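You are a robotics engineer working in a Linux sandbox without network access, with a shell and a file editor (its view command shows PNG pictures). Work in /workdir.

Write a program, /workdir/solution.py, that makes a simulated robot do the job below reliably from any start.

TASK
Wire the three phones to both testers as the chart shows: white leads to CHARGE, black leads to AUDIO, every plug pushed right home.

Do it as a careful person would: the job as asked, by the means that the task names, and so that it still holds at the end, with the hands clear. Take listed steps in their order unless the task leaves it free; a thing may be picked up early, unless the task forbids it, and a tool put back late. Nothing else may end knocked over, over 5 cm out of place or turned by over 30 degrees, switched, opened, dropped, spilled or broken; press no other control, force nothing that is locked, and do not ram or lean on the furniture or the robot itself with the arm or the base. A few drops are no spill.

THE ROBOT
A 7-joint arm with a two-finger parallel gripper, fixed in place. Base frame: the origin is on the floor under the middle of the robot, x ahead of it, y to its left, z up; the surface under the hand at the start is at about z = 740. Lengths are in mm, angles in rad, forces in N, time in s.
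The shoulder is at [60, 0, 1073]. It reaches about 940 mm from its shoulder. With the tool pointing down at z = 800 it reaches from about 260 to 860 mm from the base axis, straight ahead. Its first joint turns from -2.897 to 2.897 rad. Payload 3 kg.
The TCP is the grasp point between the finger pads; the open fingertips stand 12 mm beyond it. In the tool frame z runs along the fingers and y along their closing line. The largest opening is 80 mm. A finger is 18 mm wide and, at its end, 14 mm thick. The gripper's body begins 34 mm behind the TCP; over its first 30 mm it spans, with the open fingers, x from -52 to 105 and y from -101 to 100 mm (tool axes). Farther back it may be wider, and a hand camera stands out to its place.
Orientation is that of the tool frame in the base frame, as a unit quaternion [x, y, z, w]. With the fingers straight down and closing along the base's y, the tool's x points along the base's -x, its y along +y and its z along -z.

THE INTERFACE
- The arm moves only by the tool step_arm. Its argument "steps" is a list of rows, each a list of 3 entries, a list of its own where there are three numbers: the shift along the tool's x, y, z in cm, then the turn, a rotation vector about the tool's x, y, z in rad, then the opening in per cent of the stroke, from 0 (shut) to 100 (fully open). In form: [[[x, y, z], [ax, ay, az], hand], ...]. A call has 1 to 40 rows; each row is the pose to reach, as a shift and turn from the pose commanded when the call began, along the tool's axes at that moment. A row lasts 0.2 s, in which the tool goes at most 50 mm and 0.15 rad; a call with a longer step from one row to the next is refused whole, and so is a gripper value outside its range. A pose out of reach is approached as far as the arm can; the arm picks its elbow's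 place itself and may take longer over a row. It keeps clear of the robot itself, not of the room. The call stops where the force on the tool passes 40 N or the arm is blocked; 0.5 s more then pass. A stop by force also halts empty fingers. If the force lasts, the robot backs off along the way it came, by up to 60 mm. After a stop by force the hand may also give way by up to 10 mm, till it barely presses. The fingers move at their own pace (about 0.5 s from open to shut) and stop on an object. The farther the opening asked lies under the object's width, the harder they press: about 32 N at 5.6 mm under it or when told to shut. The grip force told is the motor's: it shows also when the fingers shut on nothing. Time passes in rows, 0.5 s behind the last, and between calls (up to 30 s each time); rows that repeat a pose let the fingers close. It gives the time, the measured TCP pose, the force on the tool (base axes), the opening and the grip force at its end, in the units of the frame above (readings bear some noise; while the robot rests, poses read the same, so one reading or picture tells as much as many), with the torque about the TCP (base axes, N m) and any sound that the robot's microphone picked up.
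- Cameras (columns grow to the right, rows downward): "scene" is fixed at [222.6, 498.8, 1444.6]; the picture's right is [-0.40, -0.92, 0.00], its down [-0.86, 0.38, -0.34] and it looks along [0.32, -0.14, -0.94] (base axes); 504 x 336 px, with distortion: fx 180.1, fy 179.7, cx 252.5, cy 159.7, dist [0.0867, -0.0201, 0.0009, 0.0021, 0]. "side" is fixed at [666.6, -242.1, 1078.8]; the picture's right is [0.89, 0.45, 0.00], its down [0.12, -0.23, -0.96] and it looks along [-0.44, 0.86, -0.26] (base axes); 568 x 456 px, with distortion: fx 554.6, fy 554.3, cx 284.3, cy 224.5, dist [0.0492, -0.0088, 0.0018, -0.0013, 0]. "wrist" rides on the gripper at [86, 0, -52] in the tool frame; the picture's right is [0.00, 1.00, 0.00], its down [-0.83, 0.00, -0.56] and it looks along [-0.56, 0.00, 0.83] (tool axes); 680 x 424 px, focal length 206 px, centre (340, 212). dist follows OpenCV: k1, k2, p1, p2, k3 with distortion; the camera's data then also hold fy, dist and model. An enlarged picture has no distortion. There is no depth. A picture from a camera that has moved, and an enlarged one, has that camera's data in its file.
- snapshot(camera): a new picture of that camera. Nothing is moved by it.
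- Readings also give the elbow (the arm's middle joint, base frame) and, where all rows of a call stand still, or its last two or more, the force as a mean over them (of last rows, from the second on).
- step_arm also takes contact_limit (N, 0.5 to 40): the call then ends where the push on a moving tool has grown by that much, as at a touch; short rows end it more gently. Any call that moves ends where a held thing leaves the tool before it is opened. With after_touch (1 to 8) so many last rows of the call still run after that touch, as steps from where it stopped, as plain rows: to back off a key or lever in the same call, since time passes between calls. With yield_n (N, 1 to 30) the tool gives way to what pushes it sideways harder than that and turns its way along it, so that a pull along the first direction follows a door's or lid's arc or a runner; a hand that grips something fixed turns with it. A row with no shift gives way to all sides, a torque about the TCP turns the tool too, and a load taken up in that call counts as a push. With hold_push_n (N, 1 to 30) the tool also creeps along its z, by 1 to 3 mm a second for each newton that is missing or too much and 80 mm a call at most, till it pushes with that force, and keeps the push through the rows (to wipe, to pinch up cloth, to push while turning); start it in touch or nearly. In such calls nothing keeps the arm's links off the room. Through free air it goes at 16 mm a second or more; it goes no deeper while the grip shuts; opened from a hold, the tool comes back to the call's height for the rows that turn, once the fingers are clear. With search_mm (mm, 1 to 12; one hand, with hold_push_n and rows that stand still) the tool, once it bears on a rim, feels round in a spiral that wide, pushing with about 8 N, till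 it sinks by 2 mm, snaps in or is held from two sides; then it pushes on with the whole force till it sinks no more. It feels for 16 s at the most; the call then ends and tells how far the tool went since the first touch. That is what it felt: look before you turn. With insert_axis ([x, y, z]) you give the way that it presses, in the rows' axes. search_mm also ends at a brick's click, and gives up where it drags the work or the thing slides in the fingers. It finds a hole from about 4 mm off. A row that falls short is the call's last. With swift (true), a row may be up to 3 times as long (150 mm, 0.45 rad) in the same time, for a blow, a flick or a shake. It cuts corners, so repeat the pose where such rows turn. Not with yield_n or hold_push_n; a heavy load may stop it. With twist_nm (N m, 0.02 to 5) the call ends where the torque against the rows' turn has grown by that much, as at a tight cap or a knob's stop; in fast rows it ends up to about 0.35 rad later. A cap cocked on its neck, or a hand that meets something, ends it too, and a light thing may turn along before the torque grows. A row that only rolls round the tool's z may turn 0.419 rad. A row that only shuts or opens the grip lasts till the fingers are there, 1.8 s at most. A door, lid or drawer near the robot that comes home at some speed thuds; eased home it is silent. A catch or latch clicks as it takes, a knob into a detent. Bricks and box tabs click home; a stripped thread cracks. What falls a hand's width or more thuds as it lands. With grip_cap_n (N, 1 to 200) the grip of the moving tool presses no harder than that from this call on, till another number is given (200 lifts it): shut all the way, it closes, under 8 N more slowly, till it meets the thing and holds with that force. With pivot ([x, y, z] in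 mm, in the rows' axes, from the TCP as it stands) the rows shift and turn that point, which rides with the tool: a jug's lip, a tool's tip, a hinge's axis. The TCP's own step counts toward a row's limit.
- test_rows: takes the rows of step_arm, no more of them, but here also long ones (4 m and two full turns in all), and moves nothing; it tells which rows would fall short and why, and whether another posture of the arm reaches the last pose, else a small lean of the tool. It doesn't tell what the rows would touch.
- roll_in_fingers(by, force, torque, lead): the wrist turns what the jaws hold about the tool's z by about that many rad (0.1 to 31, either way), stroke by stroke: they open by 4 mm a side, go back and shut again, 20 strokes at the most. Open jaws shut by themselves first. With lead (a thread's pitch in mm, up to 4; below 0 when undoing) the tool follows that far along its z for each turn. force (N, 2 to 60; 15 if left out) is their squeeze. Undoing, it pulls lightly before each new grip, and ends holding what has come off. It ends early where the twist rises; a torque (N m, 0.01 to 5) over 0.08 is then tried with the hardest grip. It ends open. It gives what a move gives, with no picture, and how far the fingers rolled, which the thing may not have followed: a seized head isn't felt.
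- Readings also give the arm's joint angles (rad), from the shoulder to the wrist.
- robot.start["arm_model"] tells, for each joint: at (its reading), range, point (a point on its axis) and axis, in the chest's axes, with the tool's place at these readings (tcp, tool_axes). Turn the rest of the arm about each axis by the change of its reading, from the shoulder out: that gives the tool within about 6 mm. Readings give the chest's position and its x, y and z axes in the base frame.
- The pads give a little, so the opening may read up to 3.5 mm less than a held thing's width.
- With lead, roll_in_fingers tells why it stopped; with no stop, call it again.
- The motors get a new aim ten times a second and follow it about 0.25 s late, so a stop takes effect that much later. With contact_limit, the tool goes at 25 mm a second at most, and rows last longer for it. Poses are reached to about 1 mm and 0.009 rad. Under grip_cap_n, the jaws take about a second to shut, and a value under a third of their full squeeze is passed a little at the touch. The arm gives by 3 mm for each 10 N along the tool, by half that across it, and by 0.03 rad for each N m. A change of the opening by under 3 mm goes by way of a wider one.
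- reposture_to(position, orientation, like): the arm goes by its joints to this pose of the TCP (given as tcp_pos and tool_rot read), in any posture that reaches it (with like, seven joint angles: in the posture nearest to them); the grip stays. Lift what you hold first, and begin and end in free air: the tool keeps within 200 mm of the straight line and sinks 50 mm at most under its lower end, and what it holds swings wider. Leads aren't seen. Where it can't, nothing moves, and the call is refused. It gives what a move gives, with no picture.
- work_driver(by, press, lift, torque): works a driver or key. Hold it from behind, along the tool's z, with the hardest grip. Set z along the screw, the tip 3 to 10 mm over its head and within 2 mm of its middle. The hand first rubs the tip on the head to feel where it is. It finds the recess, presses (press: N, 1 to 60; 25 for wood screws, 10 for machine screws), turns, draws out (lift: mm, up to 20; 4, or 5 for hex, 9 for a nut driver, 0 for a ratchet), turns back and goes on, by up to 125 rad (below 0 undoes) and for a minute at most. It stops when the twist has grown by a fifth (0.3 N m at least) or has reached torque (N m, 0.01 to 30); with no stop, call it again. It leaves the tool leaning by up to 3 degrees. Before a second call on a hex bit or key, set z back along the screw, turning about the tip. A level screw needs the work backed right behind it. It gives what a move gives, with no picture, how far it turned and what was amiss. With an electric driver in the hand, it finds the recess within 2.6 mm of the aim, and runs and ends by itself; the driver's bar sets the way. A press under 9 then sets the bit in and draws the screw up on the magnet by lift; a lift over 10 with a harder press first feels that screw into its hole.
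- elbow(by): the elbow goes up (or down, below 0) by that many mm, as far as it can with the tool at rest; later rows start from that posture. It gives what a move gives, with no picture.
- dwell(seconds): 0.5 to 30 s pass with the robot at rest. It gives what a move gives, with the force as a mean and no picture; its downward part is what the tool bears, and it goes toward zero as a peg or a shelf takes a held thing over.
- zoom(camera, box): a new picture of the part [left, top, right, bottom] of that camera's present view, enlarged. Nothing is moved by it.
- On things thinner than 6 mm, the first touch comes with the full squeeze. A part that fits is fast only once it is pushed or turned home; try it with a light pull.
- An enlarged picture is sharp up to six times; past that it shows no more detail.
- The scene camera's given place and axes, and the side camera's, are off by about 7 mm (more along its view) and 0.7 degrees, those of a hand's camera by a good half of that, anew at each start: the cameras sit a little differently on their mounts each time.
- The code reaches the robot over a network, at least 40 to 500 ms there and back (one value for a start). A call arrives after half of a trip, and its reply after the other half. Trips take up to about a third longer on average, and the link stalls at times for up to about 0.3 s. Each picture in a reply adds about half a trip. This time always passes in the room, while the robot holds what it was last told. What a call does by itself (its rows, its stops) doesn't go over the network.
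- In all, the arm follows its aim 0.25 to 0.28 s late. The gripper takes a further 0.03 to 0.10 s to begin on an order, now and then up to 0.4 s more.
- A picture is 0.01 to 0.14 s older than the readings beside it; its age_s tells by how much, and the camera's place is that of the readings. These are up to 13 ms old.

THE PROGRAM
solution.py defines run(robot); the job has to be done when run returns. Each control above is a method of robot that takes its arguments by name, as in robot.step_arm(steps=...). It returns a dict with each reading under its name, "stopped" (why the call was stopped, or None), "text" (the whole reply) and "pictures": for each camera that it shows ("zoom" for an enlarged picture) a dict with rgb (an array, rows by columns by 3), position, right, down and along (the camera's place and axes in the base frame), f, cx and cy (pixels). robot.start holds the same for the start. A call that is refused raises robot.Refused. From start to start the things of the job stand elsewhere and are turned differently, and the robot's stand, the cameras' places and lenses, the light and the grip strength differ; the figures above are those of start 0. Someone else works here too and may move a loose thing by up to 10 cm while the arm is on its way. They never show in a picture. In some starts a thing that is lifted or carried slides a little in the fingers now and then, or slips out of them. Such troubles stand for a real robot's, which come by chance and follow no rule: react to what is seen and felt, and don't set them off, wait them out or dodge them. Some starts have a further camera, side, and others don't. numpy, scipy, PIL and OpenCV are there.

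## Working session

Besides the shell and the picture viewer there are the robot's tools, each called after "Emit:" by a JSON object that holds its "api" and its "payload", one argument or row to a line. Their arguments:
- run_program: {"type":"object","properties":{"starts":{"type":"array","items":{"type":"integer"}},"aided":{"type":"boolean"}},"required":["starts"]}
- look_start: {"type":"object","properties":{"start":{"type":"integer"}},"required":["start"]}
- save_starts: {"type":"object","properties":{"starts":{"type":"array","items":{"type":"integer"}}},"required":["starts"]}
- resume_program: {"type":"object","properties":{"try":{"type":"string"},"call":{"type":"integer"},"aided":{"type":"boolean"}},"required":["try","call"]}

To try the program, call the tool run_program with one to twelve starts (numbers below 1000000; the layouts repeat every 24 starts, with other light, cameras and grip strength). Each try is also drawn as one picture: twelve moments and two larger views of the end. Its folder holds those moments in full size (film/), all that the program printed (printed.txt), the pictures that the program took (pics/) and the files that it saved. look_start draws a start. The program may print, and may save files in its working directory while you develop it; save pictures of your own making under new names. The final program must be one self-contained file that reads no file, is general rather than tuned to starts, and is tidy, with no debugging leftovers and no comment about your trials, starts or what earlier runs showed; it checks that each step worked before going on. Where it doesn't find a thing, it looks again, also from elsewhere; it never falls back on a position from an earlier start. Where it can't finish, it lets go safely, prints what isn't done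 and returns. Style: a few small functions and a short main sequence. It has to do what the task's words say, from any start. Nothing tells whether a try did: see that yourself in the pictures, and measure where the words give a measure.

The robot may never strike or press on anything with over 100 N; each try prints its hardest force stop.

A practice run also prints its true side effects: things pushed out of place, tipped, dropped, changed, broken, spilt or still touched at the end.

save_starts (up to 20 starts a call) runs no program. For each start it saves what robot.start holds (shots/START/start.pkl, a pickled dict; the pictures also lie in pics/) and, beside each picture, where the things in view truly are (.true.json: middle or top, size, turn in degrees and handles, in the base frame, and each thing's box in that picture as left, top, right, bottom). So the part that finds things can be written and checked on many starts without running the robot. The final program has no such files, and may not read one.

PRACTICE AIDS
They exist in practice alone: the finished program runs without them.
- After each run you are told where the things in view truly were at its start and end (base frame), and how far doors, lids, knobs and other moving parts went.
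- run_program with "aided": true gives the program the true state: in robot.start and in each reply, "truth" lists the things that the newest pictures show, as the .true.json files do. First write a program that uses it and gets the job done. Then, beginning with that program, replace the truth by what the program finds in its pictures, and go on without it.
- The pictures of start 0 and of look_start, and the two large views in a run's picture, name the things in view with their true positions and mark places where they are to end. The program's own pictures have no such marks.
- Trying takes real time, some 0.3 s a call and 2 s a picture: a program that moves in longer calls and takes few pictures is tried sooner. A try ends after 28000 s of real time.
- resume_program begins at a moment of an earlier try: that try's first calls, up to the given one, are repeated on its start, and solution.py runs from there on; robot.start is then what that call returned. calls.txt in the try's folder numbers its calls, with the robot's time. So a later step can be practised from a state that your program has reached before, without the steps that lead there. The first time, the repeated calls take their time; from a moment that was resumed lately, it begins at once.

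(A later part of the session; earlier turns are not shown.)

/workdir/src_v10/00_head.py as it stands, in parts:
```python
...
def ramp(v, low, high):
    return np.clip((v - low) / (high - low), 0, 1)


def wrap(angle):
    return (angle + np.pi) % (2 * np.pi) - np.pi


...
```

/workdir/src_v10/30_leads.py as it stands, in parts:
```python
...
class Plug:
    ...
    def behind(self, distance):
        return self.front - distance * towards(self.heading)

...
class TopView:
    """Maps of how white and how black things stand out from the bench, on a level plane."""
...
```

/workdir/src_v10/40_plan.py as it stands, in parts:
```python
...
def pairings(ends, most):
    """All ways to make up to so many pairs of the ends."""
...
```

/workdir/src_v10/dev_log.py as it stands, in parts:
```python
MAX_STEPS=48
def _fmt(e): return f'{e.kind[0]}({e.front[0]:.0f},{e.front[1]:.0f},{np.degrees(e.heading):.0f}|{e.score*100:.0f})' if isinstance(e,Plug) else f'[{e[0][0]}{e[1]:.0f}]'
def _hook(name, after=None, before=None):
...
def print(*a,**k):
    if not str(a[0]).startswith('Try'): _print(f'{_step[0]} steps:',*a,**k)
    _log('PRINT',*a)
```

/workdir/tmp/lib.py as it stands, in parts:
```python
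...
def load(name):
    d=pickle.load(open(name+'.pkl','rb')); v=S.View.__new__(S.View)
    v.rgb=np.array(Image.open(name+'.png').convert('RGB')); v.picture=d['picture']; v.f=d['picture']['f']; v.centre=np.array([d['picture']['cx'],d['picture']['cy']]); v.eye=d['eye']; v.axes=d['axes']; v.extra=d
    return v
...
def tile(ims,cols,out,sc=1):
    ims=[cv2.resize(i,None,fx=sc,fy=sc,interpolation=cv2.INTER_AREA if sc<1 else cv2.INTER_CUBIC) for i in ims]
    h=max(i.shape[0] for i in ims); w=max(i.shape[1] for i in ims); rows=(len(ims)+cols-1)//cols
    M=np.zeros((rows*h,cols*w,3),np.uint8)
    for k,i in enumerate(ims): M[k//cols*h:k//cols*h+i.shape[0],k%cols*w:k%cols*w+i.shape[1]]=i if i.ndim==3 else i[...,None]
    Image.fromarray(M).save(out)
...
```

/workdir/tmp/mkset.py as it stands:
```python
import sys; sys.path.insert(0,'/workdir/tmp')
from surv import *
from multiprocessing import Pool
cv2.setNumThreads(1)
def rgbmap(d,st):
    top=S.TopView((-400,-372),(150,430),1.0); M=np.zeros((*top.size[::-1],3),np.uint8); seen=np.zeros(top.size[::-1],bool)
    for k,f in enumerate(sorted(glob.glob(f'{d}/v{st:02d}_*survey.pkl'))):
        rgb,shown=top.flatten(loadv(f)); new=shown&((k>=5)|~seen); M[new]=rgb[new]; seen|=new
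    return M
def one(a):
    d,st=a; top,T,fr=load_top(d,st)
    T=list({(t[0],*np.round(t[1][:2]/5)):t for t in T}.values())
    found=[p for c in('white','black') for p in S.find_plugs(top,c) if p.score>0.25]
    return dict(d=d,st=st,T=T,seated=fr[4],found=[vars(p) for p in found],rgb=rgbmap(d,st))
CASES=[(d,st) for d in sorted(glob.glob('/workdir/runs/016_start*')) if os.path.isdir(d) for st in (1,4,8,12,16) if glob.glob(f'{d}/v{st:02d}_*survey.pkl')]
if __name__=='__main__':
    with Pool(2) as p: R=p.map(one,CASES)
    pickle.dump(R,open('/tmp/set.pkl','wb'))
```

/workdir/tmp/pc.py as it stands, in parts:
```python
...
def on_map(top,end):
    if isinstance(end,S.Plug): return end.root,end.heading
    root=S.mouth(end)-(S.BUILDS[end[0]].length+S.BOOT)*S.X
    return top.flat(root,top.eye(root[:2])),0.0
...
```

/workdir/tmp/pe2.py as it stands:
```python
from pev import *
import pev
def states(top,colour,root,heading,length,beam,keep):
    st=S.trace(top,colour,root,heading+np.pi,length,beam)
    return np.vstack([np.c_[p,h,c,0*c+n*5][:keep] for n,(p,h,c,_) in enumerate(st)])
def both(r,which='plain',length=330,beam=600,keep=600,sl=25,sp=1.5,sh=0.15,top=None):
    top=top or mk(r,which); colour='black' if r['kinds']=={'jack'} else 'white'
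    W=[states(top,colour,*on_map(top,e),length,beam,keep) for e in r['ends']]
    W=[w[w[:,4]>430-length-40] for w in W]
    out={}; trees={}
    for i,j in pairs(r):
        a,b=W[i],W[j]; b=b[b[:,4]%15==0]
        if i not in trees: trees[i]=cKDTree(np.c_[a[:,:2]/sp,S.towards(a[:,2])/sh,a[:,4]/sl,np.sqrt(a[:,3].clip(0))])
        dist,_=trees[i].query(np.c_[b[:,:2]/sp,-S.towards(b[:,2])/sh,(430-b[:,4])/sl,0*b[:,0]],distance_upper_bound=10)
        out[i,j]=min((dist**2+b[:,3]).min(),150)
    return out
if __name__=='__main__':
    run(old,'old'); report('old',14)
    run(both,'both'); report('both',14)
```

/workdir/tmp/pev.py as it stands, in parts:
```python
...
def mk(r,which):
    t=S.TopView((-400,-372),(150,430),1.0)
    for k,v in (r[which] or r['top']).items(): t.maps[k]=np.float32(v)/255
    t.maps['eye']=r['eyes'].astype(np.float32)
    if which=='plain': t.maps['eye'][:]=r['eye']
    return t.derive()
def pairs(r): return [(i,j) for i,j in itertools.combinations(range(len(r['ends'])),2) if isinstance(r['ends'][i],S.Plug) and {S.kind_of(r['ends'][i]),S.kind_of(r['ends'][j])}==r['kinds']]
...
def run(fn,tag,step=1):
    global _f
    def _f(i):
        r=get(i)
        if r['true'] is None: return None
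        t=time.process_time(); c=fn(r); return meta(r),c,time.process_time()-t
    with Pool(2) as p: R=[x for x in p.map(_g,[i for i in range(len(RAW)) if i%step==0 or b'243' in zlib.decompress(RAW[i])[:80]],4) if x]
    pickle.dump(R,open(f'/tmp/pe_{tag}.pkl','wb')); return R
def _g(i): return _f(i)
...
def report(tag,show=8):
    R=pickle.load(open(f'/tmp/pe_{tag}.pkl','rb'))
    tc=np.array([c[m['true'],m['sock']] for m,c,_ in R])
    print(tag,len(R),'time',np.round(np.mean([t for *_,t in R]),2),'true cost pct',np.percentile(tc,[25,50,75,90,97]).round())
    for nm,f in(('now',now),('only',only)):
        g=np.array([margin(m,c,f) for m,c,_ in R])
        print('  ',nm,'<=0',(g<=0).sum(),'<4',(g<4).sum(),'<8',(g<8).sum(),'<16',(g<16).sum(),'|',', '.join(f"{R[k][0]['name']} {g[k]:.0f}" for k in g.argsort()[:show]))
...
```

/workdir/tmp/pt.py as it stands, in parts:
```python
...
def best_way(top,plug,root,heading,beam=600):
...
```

View /tmp/a.png

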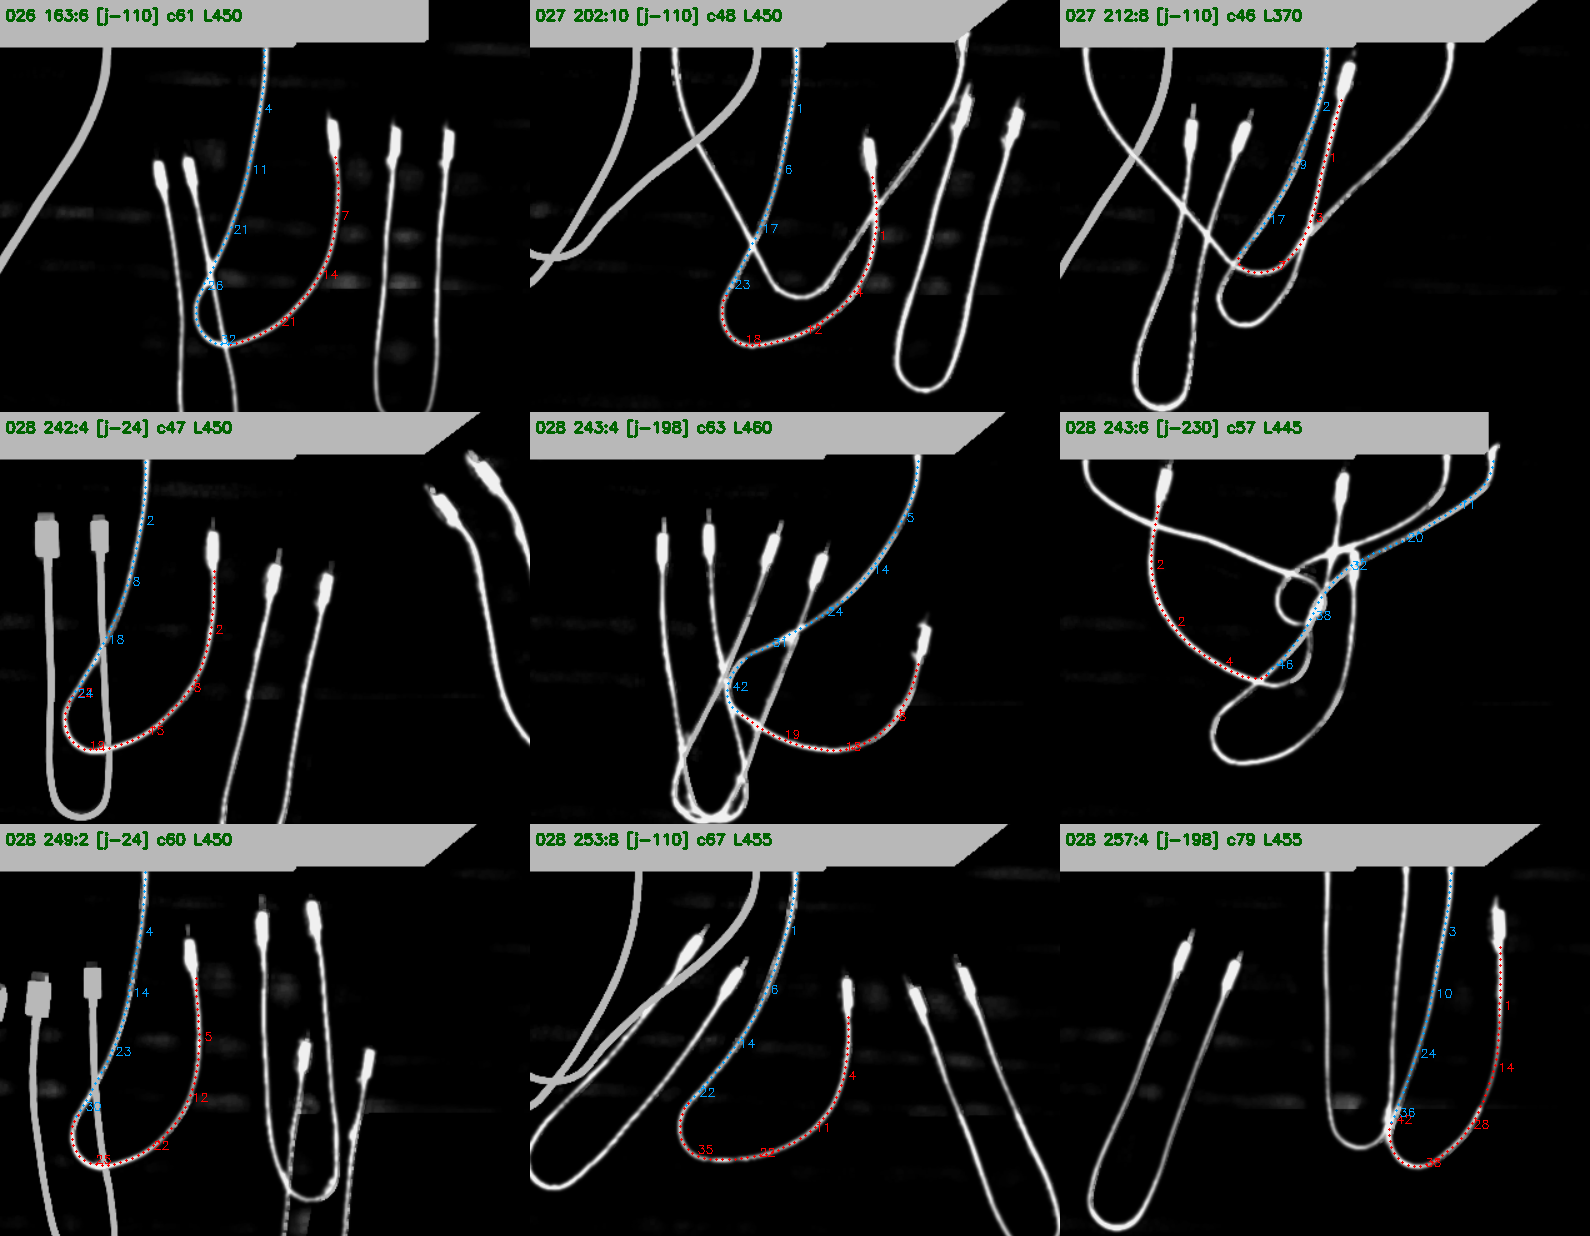

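```bash
cd /workdir/tmp; cat > pe3.py <<'E'
from pe2 import *
def derive(self,lo=0.27):
    self.maps["taken"] = np.float32(np.maximum(self.maps["white"], self.maps["black"]) > 0.6)
    for colour, other, full in (("white", "black", 0.65), ("black", "white", 0.55)):
        ridge=cv2.GaussianBlur(self.maps[colour], (0, 0), 1.3 / self.cell)
        cable = S.ramp(ridge, 0, cv2.dilate(ridge,None,iterations=round(3/self.cell)).clip(lo/0.85,full/0.85)*0.85)
        unknown = np.maximum(1 - self.maps["seen"], cv2.dilate(self.maps[other], None))
        self.maps[colour + " way"] = np.maximum(3 * cable, 2.3 * unknown)
    return self
S.TopView.derive=derive
def oneway(r):
    top=mk(r,'plain'); colour='black' if r['kinds']=={'jack'} else 'white'
    E=[on_map(top,e) for e in r['ends']]; W=[states(top,colour,*e,520,600,600) for e in E]; W=[w[w[:,4]>=340] for w in W]; out={}
    for i,j in pairs(r):
        res=[]
        for w,(root,h) in((W[i],E[j]),(W[j],E[i])):
            c=w[:,3]+(np.linalg.norm(w[:,:2]-root,axis=1)-3).clip(0)/2+5*abs(S.wrap(w[:,2]-h))
            res.append([c[w[:,4]==L].min() for L in range(340,521,5)])
        out[i,j]=np.array(res),not isinstance(r['ends'][j],S.Plug)
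    return out
LS=np.arange(340,521,5)
def fold(tag,to,f):
    R=pickle.load(open(f'/tmp/pe_{tag}.pkl','rb')); pickle.dump([(m,{p:f(*v) for p,v in c.items()},t) for m,c,t in R],open(f'/tmp/pe_{to}.pkl','wb'))
if __name__=='__main__':
    R=run(oneway,'ow')
    print('true lengths',np.percentile([LS[c[m['true'],m['sock']][0].min(0).argmin()] for m,c,t in R],[3,10,25,50,75,90,97]))
    for nm,f in dict(fwd=lambda c,s:(c[0]+((LS-430-20*s)/25)**2).min(),mn=lambda c,s:(c+((LS-430-20*s)/25)**2).min(),mn15=lambda c,s:(c+((LS-430-20*s)/15)**2).min()).items():
        fold('ow',nm,f); report(nm,14)
E
time python pe3.py
```

```text
true lengths [375.  440.  445.  450.  455.  460.  497.7]
fwd 383 time 0.7 true cost pct [ 8. 11. 15. 27. 61.]
   now <=0 3 <4 15 <8 21 <16 46 | 028 243:7 -1, 024 165:15 -0, 021 31:13 0, 024 175:18 0, 024 175:23 1, 024 175:11 1, 028 243:6 1, 021 36:18 1, 024 175:21 1, 022 106:19 2, 022 106:21 2, 024 175:26 3, 022 106:13 3, 022 106:15 3
   only <=0 35 <4 49 <8 70 <16 119 | 021 31:13 -89, 024 175:9 -48, 024 187:35 -41, 021 55:12 -37, 022 106:10 -35, 024 166:6 -35, 022 106:20 -34, 024 175:30 -32, 024 165:15 -32, 022 106:19 -31, 021 36:18 -30, 024 175:11 -28, 027 214:6 -25, 022 106:18 -24
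mn 383 time 0.7 true cost pct [ 8. 10. 14. 23. 40.]
   now <=0 3 <4 13 <8 22 <16 45 | 021 31:13 -2, 028 243:7 -1, 024 165:15 -0, 022 106:13 0, 028 243:6 1, 024 175:21 1, 022 106:19 2, 024 175:23 2, 022 106:21 2, 024 175:26 3, 022 106:15 3, 024 175:18 4, 022 106:23 4, 024 187:9 4
   only <=0 42 <4 58 <8 85 <16 136 | 021 31:13 -75, 024 187:35 -47, 024 187:9 -31, 022 106:13 -25, 022 106:18 -22, 021 46:6 -22, 023 141:2 -22, 024 190:6 -20, 028 258:8 -19, 022 106:20 -19, 024 175:30 -18, 022 106:15 -18, 024 165:15 -18, 024 166:6 -16
mn15 383 time 0.7 true cost pct [ 8. 10. 14. 26. 42.]
   now <=0 3 <4 12 <8 19 <16 42 | 021 31:13 -2, 028 243:7 -1, 024 165:15 -0, 028 243:6 1, 024 175:26 1, 022 106:13 2, 022 106:21 2, 024 175:23 2, 024 175:21 2, 024 175:13 3, 024 175:18 3, 022 106:23 4, 024 187:9 4, 024 175:11 5
   only <=0 33 <4 46 <8 61 <16 99 | 021 31:13 -66, 024 187:35 -44, 022 106:13 -35, 024 175:12 -29, 024 175:20 -27, 022 106:18 -22, 024 175:21 -21, 021 46:6 -20, 024 165:15 -20, 024 175:13 -19, 023 141:2 -19, 024 190:6 -18, 024 165:5 -18, 024 175:11 -16
real	2m18.424s
user	4m30.808s
sys	0m2.021s
```

```bash
cd /workdir/tmp; cat > pv3.py <<'E'
from pe3 import *
from pt import best_way
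NAMES={pickle.loads(zlib.decompress(x))['name']:i for i,x in enumerate(RAW)}
R={m['name']:(m,c) for m,c,t in pickle.load(open(f'/tmp/pe_{sys.argv[1]}.pkl','rb'))}
def draw(name):
    r=get(NAMES[name]); top=mk(r,'plain'); colour='black' if r['kinds']=={'jack'} else 'white'; m,c=R[name]
    costs={p:only(c[p],*m['terms'][p]) for p in c}
    pr=min(S.pairings(list(range(m['n'])),m['due']),key=lambda pr:sum(costs.get(p,np.inf) for p in pr))
    M=np.repeat(np.uint8(top.maps[colour+' way']*70)[...,None],3,2); s=1.25
    M=cv2.resize(np.ascontiguousarray(M.transpose(1,0,2)[::-1,::-1]),None,fx=s,fy=s); px=lambda p:(int(s*(429.5-p[1])),int(s*(149.5-p[0])))
    txt=''
    for (i,j),col in zip(pr,((255,0,0),(0,120,255),(255,0,255))):
        S.CABLE_LENGTH=450 if j==m['sock'] else 430
        cc,way=best_way(top,r['ends'][i],*on_map(top,r['ends'][j])); txt+=f' {c[i,j]:.0f}/{cc:.0f}'
        for k,p in enumerate(way[::2]): cv2.circle(M,px(p),2,col,-1)
    for k,e in enumerate(r['ends']):
        if isinstance(e,S.Plug): cv2.line(M,px(e.front),px(e.root),(0,200,0),1); cv2.putText(M,f'{e.score*100:.0f}'+'T'*(k==m['true']),px(e.behind(-8)),0,0.45,(255,255,0),1)
    x0=int(s*(340 if colour=='black' else 120)); M=M[int(s*120):int(s*450),x0:x0+530].copy(); cv2.putText(M,f"{name} {f2(r['begun'])} T{c[m['true'],m['sock']]:.0f}{txt}",(5,20),0,0.5,(0,100,0),2); return M
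with Pool(2) as p: tile(p.map(draw,sys.argv[2:]),3,'/tmp/a.png')
E
python pv3.py mn15 '021 31:13' '024 187:35' '022 106:13' '024 175:12' '021 46:6' '024 165:15' '023 141:2' '024 190:6' '028 243:6'
```

```text
(no output)
```

View /tmp/a.png

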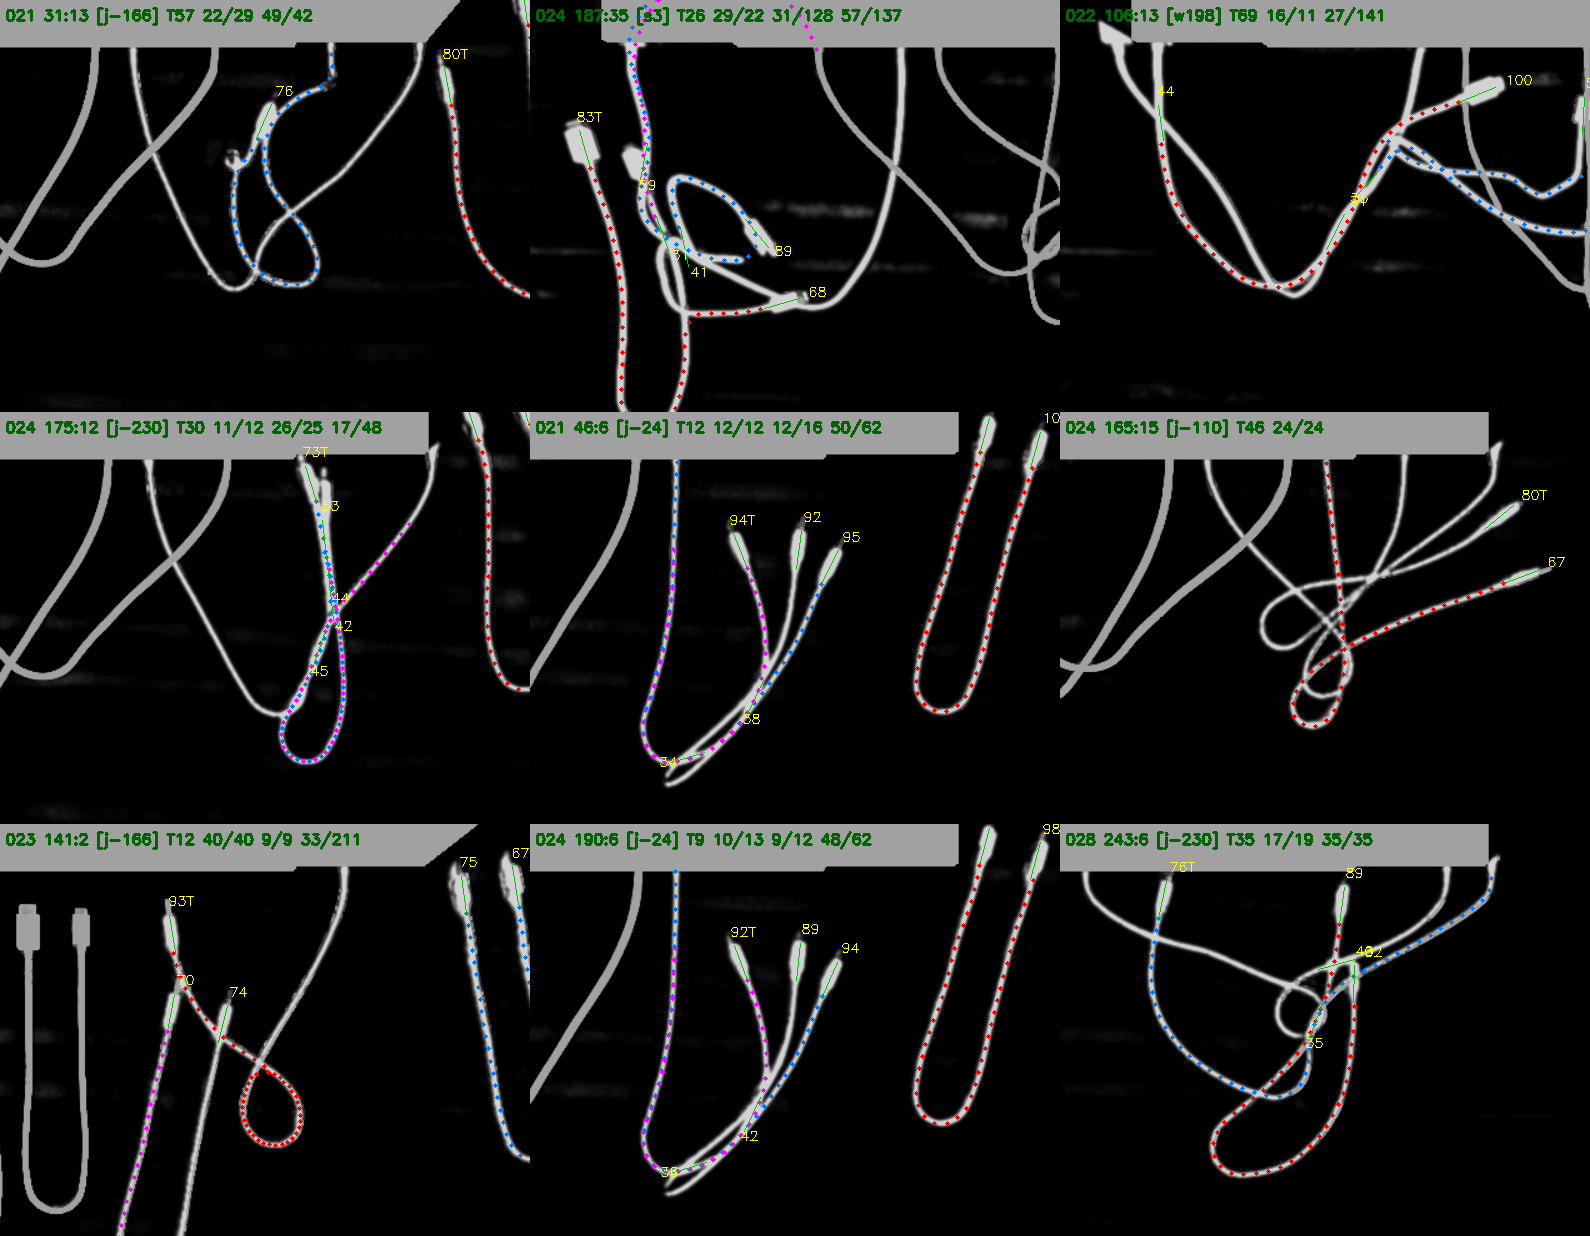

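```bash
cd /workdir/tmp; cat > pe4.py <<'E'
from pe3 import *
R=pickle.load(open('/tmp/pe_ow.pkl','rb'))
D=[]
for m,c,t in R:
    P=list(c); idx={p:k for k,p in enumerate(P)}; rows=[];mate=[]
    for pr in S.pairings(list(range(m['n'])),m['due']):
        if all(p in idx for p in pr):
            v=np.zeros(len(P),np.float32); v[[idx[p] for p in pr]]=1; rows.append(v); mate.append(next((a for a,b in pr if b==m['sock']),-1))
    D.append((m,np.array(rows),np.array(mate),np.array([c[p][0] for p in P]),np.array([c[p][1] for p in P]),np.array([m['terms'][p] for p in P])))
def margins(w=0.6,cap=22,wm=1,wf=1,wd=1,off=52,sl=15,mix=0,fwd=False):
    out=[]
    for m,A,mate,C,s,T in D:
        t=(C+((LS-430-20*s[:,None,None])/sl)**2).min(2); t=np.minimum(t,150)
        t=t[:,0] if fwd else (1-mix)*t.min(1)+mix*np.minimum(t.max(1),t.min(1)+40)
        v=A@(cap*np.tanh(w*t/cap)+wm*np.minimum(T[:,0],20)+wf*T[:,1]+wd*T[:,2]-off)
        o=v[(mate!=m['true'])&(mate>=0)]; out.append(((o.min() if len(o) else 99)-v[mate==m['true']].min(), v[mate<0].min()-v[mate==m['true']].min()))
    return np.array(out).T
def loss(g): return (1/(1+np.exp((g-4)/4))).sum()
def show(n=14,**k):
    g,none=margins(**k); print(k,f'loss {loss(g):.1f}','<=0',(g<=0).sum(),'<4',(g<4).sum(),'<8',(g<8).sum(),'<16',(g<16).sum(),'none',(none<0).sum(),'|',', '.join(f"{D[i][0]['name']} {g[i]:.0f}" for i in g.argsort()[:n]))
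if __name__=='__main__':
    for k in (dict(),dict(cap=40,off=65),dict(cap=40,off=65,fwd=True),dict(cap=40,off=65,mix=0.3),dict(cap=40,w=0.8,off=70,mix=0.3),dict(cap=40,w=0.8,off=70,mix=0.3,wd=1.5),dict(cap=40,w=0.8,off=70,mix=0.3,wd=2),dict(cap=30,w=1,off=70,mix=0.3,wd=1.5),dict(cap=40,w=0.8,off=60,mix=0.3,wd=1.5,wf=0.6),dict(cap=40,w=0.8,off=70,mix=0.3,wd=1.5,sl=10),dict(cap=40,w=0.8,off=70,mix=0.5,wd=1.5)): show(0,**k)
    show(30,cap=40,w=0.8,off=70,mix=0.3,wd=1.5)
E
time python pe4.py
```

```text
{} loss 14.5 <=0 3 <4 8 <8 21 <16 45 none 0 | 
{'cap': 40, 'off': 65} loss 16.6 <=0 9 <4 15 <8 21 <16 37 none 2 | 
{'cap': 40, 'off': 65, 'fwd': True} loss 15.3 <=0 10 <4 11 <8 20 <16 37 none 6 | 
{'cap': 40, 'off': 65, 'mix': 0.3} loss 15.5 <=0 7 <4 15 <8 20 <16 35 none 2 | 
{'cap': 40, 'w': 0.8, 'off': 70, 'mix': 0.3} loss 15.3 <=0 8 <4 14 <8 20 <16 33 none 3 | 
{'cap': 40, 'w': 0.8, 'off': 70, 'mix': 0.3, 'wd': 1.5} loss 11.4 <=0 4 <4 9 <8 16 <16 30 none 3 | 
{'cap': 40, 'w': 0.8, 'off': 70, 'mix': 0.3, 'wd': 2} loss 9.1 <=0 4 <4 6 <8 11 <16 25 none 3 | 
{'cap': 30, 'w': 1, 'off': 70, 'mix': 0.3, 'wd': 1.5} loss 12.0 <=0 2 <4 9 <8 17 <16 33 none 1 | 
{'cap': 40, 'w': 0.8, 'off': 60, 'mix': 0.3, 'wd': 1.5, 'wf': 0.6} loss 11.1 <=0 4 <4 8 <8 14 <16 34 none 5 | 
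{'cap': 40, 'w': 0.8, 'off': 70, 'mix': 0.3, 'wd': 1.5, 'sl': 10} loss 10.9 <=0 5 <4 10 <8 14 <16 27 none 3 | 
{'cap': 40, 'w': 0.8, 'off': 70, 'mix': 0.5, 'wd': 1.5} loss 11.1 <=0 5 <4 7 <8 15 <16 29 none 4 | 
{'cap': 40, 'w': 0.8, 'off': 70, 'mix': 0.3, 'wd': 1.5} loss 11.4 <=0 4 <4 9 <8 16 <16 30 none 3 | 021 31:13 -19, 024 165:15 -4, 024 175:13 -1, 024 175:21 -1, 021 36:18 1, 022 106:13 2, 024 175:26 2, 024 175:23 3, 024 175:11 4, 024 187:36 5, 024 175:18 5, 024 175:12 5, 024 187:9 6, 022 106:23 7, 023 127:12 7, 024 187:35 8, 022 106:21 9, 022 106:19 9, 024 175:22 10, 024 165:5 10, 021 43:17 10, 024 175:17 11, 022 106:15 11, 022 106:10 12, 024 165:16 14, 023 139:18 14, 028 242:7 15, 021 55:12 16, 024 175:20 16, 022 103:11 16
real	0m0.894s
user	0m1.029s
sys	0m0.064s
```

```bash
cd /workdir/tmp; cat ed.py; python - <<'E'
from pe4 import *
for k in (dict(cap=40,w=0.8,off=72,mix=0.3,wd=2,sl=13),dict(cap=40,w=0.8,off=68,mix=0.3,wd=2,sl=13,wf=0.7),dict(cap=36,w=0.9,off=68,mix=0.4,wd=1.8,sl=13,wf=0.75)):
    show(12,**k); g,n=margins(**k); print([(D[i][0]['name'],round(g[i]),round(n[i])) for i in range(len(D)) if ' 243' in D[i][0]['name'] or n[i]<3])
E
python steps.py '028_start246:0-28' '028_start263:0-19' '028_start241:0-18' | cut -c1-170
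```

```text
def sub(path, old, new):
    path='/workdir/src/'+path
    s=open(path).read(); assert s.count(old)==1,(path,old,s.count(old)); open(path,'w').write(s.replace(old,new))
def between(path, a, b, new):
    path='/workdir/src/'+path
    s=open(path).read(); i=s.index(a); j=s.index(b,i) if b else len(s); open(path,'w').write(s[:i]+new+s[j:])
H,A,R,L,P,W,M='00_head.py 10_hand.py 20_rig.py 30_leads.py 40_plan.py 50_work.py 60_main.py'.split()
{'cap': 40, 'w': 0.8, 'off': 72, 'mix': 0.3, 'wd': 2, 'sl': 13} loss 9.3 <=0 4 <4 7 <8 11 <16 23 none 3 | 021 31:13 -19, 024 165:15 -3, 021 36:18 -1, 024 175:21 -1, 024 175:26 1, 024 175:13 2, 024 175:23 3, 024 187:36 5, 022 106:13 5, 023 127:12 7, 022 106:23 8, 024 175:11 8
[('021 31:13', -19, -4), ('022 106:10', 17, 2), ('024 187:9', 9, -1), ('024 187:24', 46, -3), ('028 243:2', 60, 54), ('028 243:4', 49, 40), ('028 243:6', 19, 21), ('028 243:7', 17, 16), ('028 243:9', 59, 52)]
{'cap': 40, 'w': 0.8, 'off': 68, 'mix': 0.3, 'wd': 2, 'sl': 13, 'wf': 0.7} loss 9.7 <=0 5 <4 8 <8 11 <16 26 none 3 | 021 31:13 -19, 024 165:15 -3, 024 175:26 -2, 021 36:18 -1, 024 175:21 -1, 024 175:23 3, 024 175:13 3, 023 127:12 3, 024 187:36 5, 022 106:13 5, 022 106:23 8, 024 175:11 8
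[('021 31:13', -19, -6), ('022 106:10', 17, 0), ('024 187:9', 9, -2), ('024 187:24', 46, -3), ('028 243:2', 60, 53), ('028 243:4', 49, 39), ('028 243:6', 20, 20), ('028 243:7', 17, 15), ('028 243:9', 59, 51)]
{'cap': 36, 'w': 0.9, 'off': 68, 'mix': 0.4, 'wd': 1.8, 'sl': 13, 'wf': 0.75} loss 10.1 <=0 4 <4 8 <8 15 <16 30 none 3 | 021 31:13 -16, 024 165:15 -2, 024 175:26 -1, 021 36:18 -0, 024 175:21 1, 024 175:23 2, 024 175:13 2, 023 127:12 4, 022 106:13 5, 024 187:36 6, 024 175:11 7, 024 175:18 7
[('021 31:13', -16, -3), ('022 106:10', 11, -2), ('024 187:9', 8, 1), ('024 187:24', 43, -4), ('028 243:2', 56, 51), ('028 243:4', 46, 37), ('028 243:6', 16, 18), ('028 243:7', 13, 14), ('028 243:9', 54, 49)]
##### 028_start246 28 steps ['PRINT All twelve plugs are home.']
1 w(-83,159,-2|91)>[w166] x99 
2 s(-82,116,4|100)>[s89] x100 
3 s(-72,192,-34|78)>[s-83] x100 
4 w(-62,225,43|85)>[w198] x100 sk-0.15  
5 s(-56,11,4|100)>[s3] x100 
6 w(-51,53,0|89)>[w230] x100 
7 j(-54,-123,9|94)>[j-110] x98 
8 j(-51,-166,9|81)>[j-166] x98 
9 j(-121,-184,11|80)>[j62] x97 
10 j(-141,-210,-52|98)>[j-198] x97 S 
11 j(-16,-35,15|92)>[j-24] x98 sk-0.15  
12 j(-16,-74,-2|67)>[j-230] x73 CABLE  
13 j(-42,-66,-30|90)>[j-230] x90@z7.8 e-20,-28  ROOM POP ROOM !the fingers came down on something 
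14 [s-83]None [s-83]None [s-83]None j(-28,-45,-34|53)>[j-230] x33 (13 seats)
15 s(-13,-86,-49|61)>[s-83] ODD x77@z6.5 CABLE sk-0.30 c6 ROOM ROOM !the fingers came down on something 
16 j(-20,-52,-37|59)>[j-230] x37 
17 s(-13,-85,-45|59)>[s-83] ODD x76 CABLE sk0.75 e-16,-16 c81 ROOM ROOM STOP !the fingers came down on something 
18 s(-12,-64,-41|41)>[s-83] ODD x41@z10.0 
19 DRAW [j-24] POP S 
20 [w198]3.40 [w198]2.10 [s-83]None [s-83]None [s-83]None PUSH PUSH j(-63,-34,-22|87)>[j-230] x61 CABLE e-12,-20  !the fingers shut to 0.0 mm (16 seats)
21 j(-39,-46,-56|84)>[j-230] x74@z7.8 sk0.45 e-8,-12 c17 ROOM !the fingers shut to 0.1 mm 
22 s(-81,-66,-88|91)>[s-83] x87 S 
23 j(-30,-64,-77|47)>[j-230] x90@z6.5 CABLE sk0.30 e4,-24  
24 j(-49,19,17|60)>[j-230] x81@z9.2 sk0.45 e-4,-20 c6 !the fingers shut to 0.2 mm 
25 j(-31,45,49|69)>[j-230] x64 CABLE sk0.15 e4,0 c3 !the fingers shut to 0.1 mm 
26 j(-37,33,48|60)>[j-230] x56 CABLE sk-0.75 e0,8  
27 j(-36,-55,5|85)>[j-230] x76@z14.2 CABLE e-8,-12  
28 j(-36,-73,-19|99)>[j-230] x99 sk0.60 e-20,-4  [s3]1.20 [s-83]1.10 PUSH PUSH (14 seats)
##### 028_start263 19 steps ['PRINT All twelve plugs are home.']
1 w(-71,172,28|100)>[w198] x99 
2 s(-50,136,28|99)>[s-83] x100 
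3 w(-33,50,34|95)>[w166] x100 
4 s(-53,10,15|89)>[s89] x92 CABLE sk-0.30 c4 
5 s(-44,-12,2|87)>[s89] x91 PLUG  
6 s(-51,-87,-37|54)>[s89] x96@z21.3 CABLE  !the fingers shut to 0.1 mm 
7 s(-57,-82,-28|60)>[s89] x82 PLUG sk-0.30 e-4,-20 c28 
8 s(-45,-18,-22|99)>[s89] x100 sk0.30 c2 S 
9 s(-113,222,4|97)>[s3] x100 
10 w(-118,270,52|98)>[w230] x100 
11 j(-96,-148,6|83)>[j-166] x95 
12 j(-100,-105,2|89)>[j-110] x93 
13 j(-90,-46,-38|55)>[j62] x65 CABLE c6 
14 j(-76,-52,4|95)>[j62] x96 
15 j(-100,-82,-80|94)>[j-198] x81@z9.8 S 
16 j(68,-284,23|93)>[j-230] x93 CABLE sk0.15  
17 j(-32,-256,91|92)>[j-230] x93@z7.0 
18 j(81,-328,13|66)>[j-24] x96 CABLE sk0.15  
19 j(-29,-315,32|73)>[j-24] x96 [w198]0.90 [s-83]1.30 PUSH PUSH (14 seats)
##### 028_start241 18 steps ['PRINT All twelve plugs are home.']
1 w(-32,124,-4|100)>[w166] x99 STOP !the fingers shut to 21.0 mm 
2 s(-36,81,-5|100)>[s89] x100 
3 w(-28,122,-13|100)>[w166] x100 
4 j(-54,-157,17|86)>[j-166] x98 
5 j(-64,-118,2|96)>[j-110] x97 
6 j(-45,-14,-30|97)>[j62] x98 
7 j(-67,-51,-30|96)>[j-198] x98 
8 w(-29,285,-13|75)>[w198] x100 S 
9 s(-29,246,28|100)>[s-83] x100 CABLE  
10 s(-99,330,69|98)>[s-83] x100 S 
11 s(-99,3,13|100)>[s3] x99 e4,-12  
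12 w(-106,42,-2|51)>[w230] x68 CABLE  
13 w(-103,13,-13|98)>[w230] x82@z13.5 CABLE  
14 w(-155,80,9|100)>[w230] x85 CABLE e4,-20 c7 !the fingers shut to 0.0 mm 
15 w(-152,82,6|88)>[w230] x100 CABLE  
16 w(-138,64,6|85)>[w230] x98 e-4,4  S 
17 j(-60,-236,-37|94)>[j-230] x96 
18 j(-83,-272,-28|86)>[j-24] x94 [w230]1.00 PUSH (13 seats)
```

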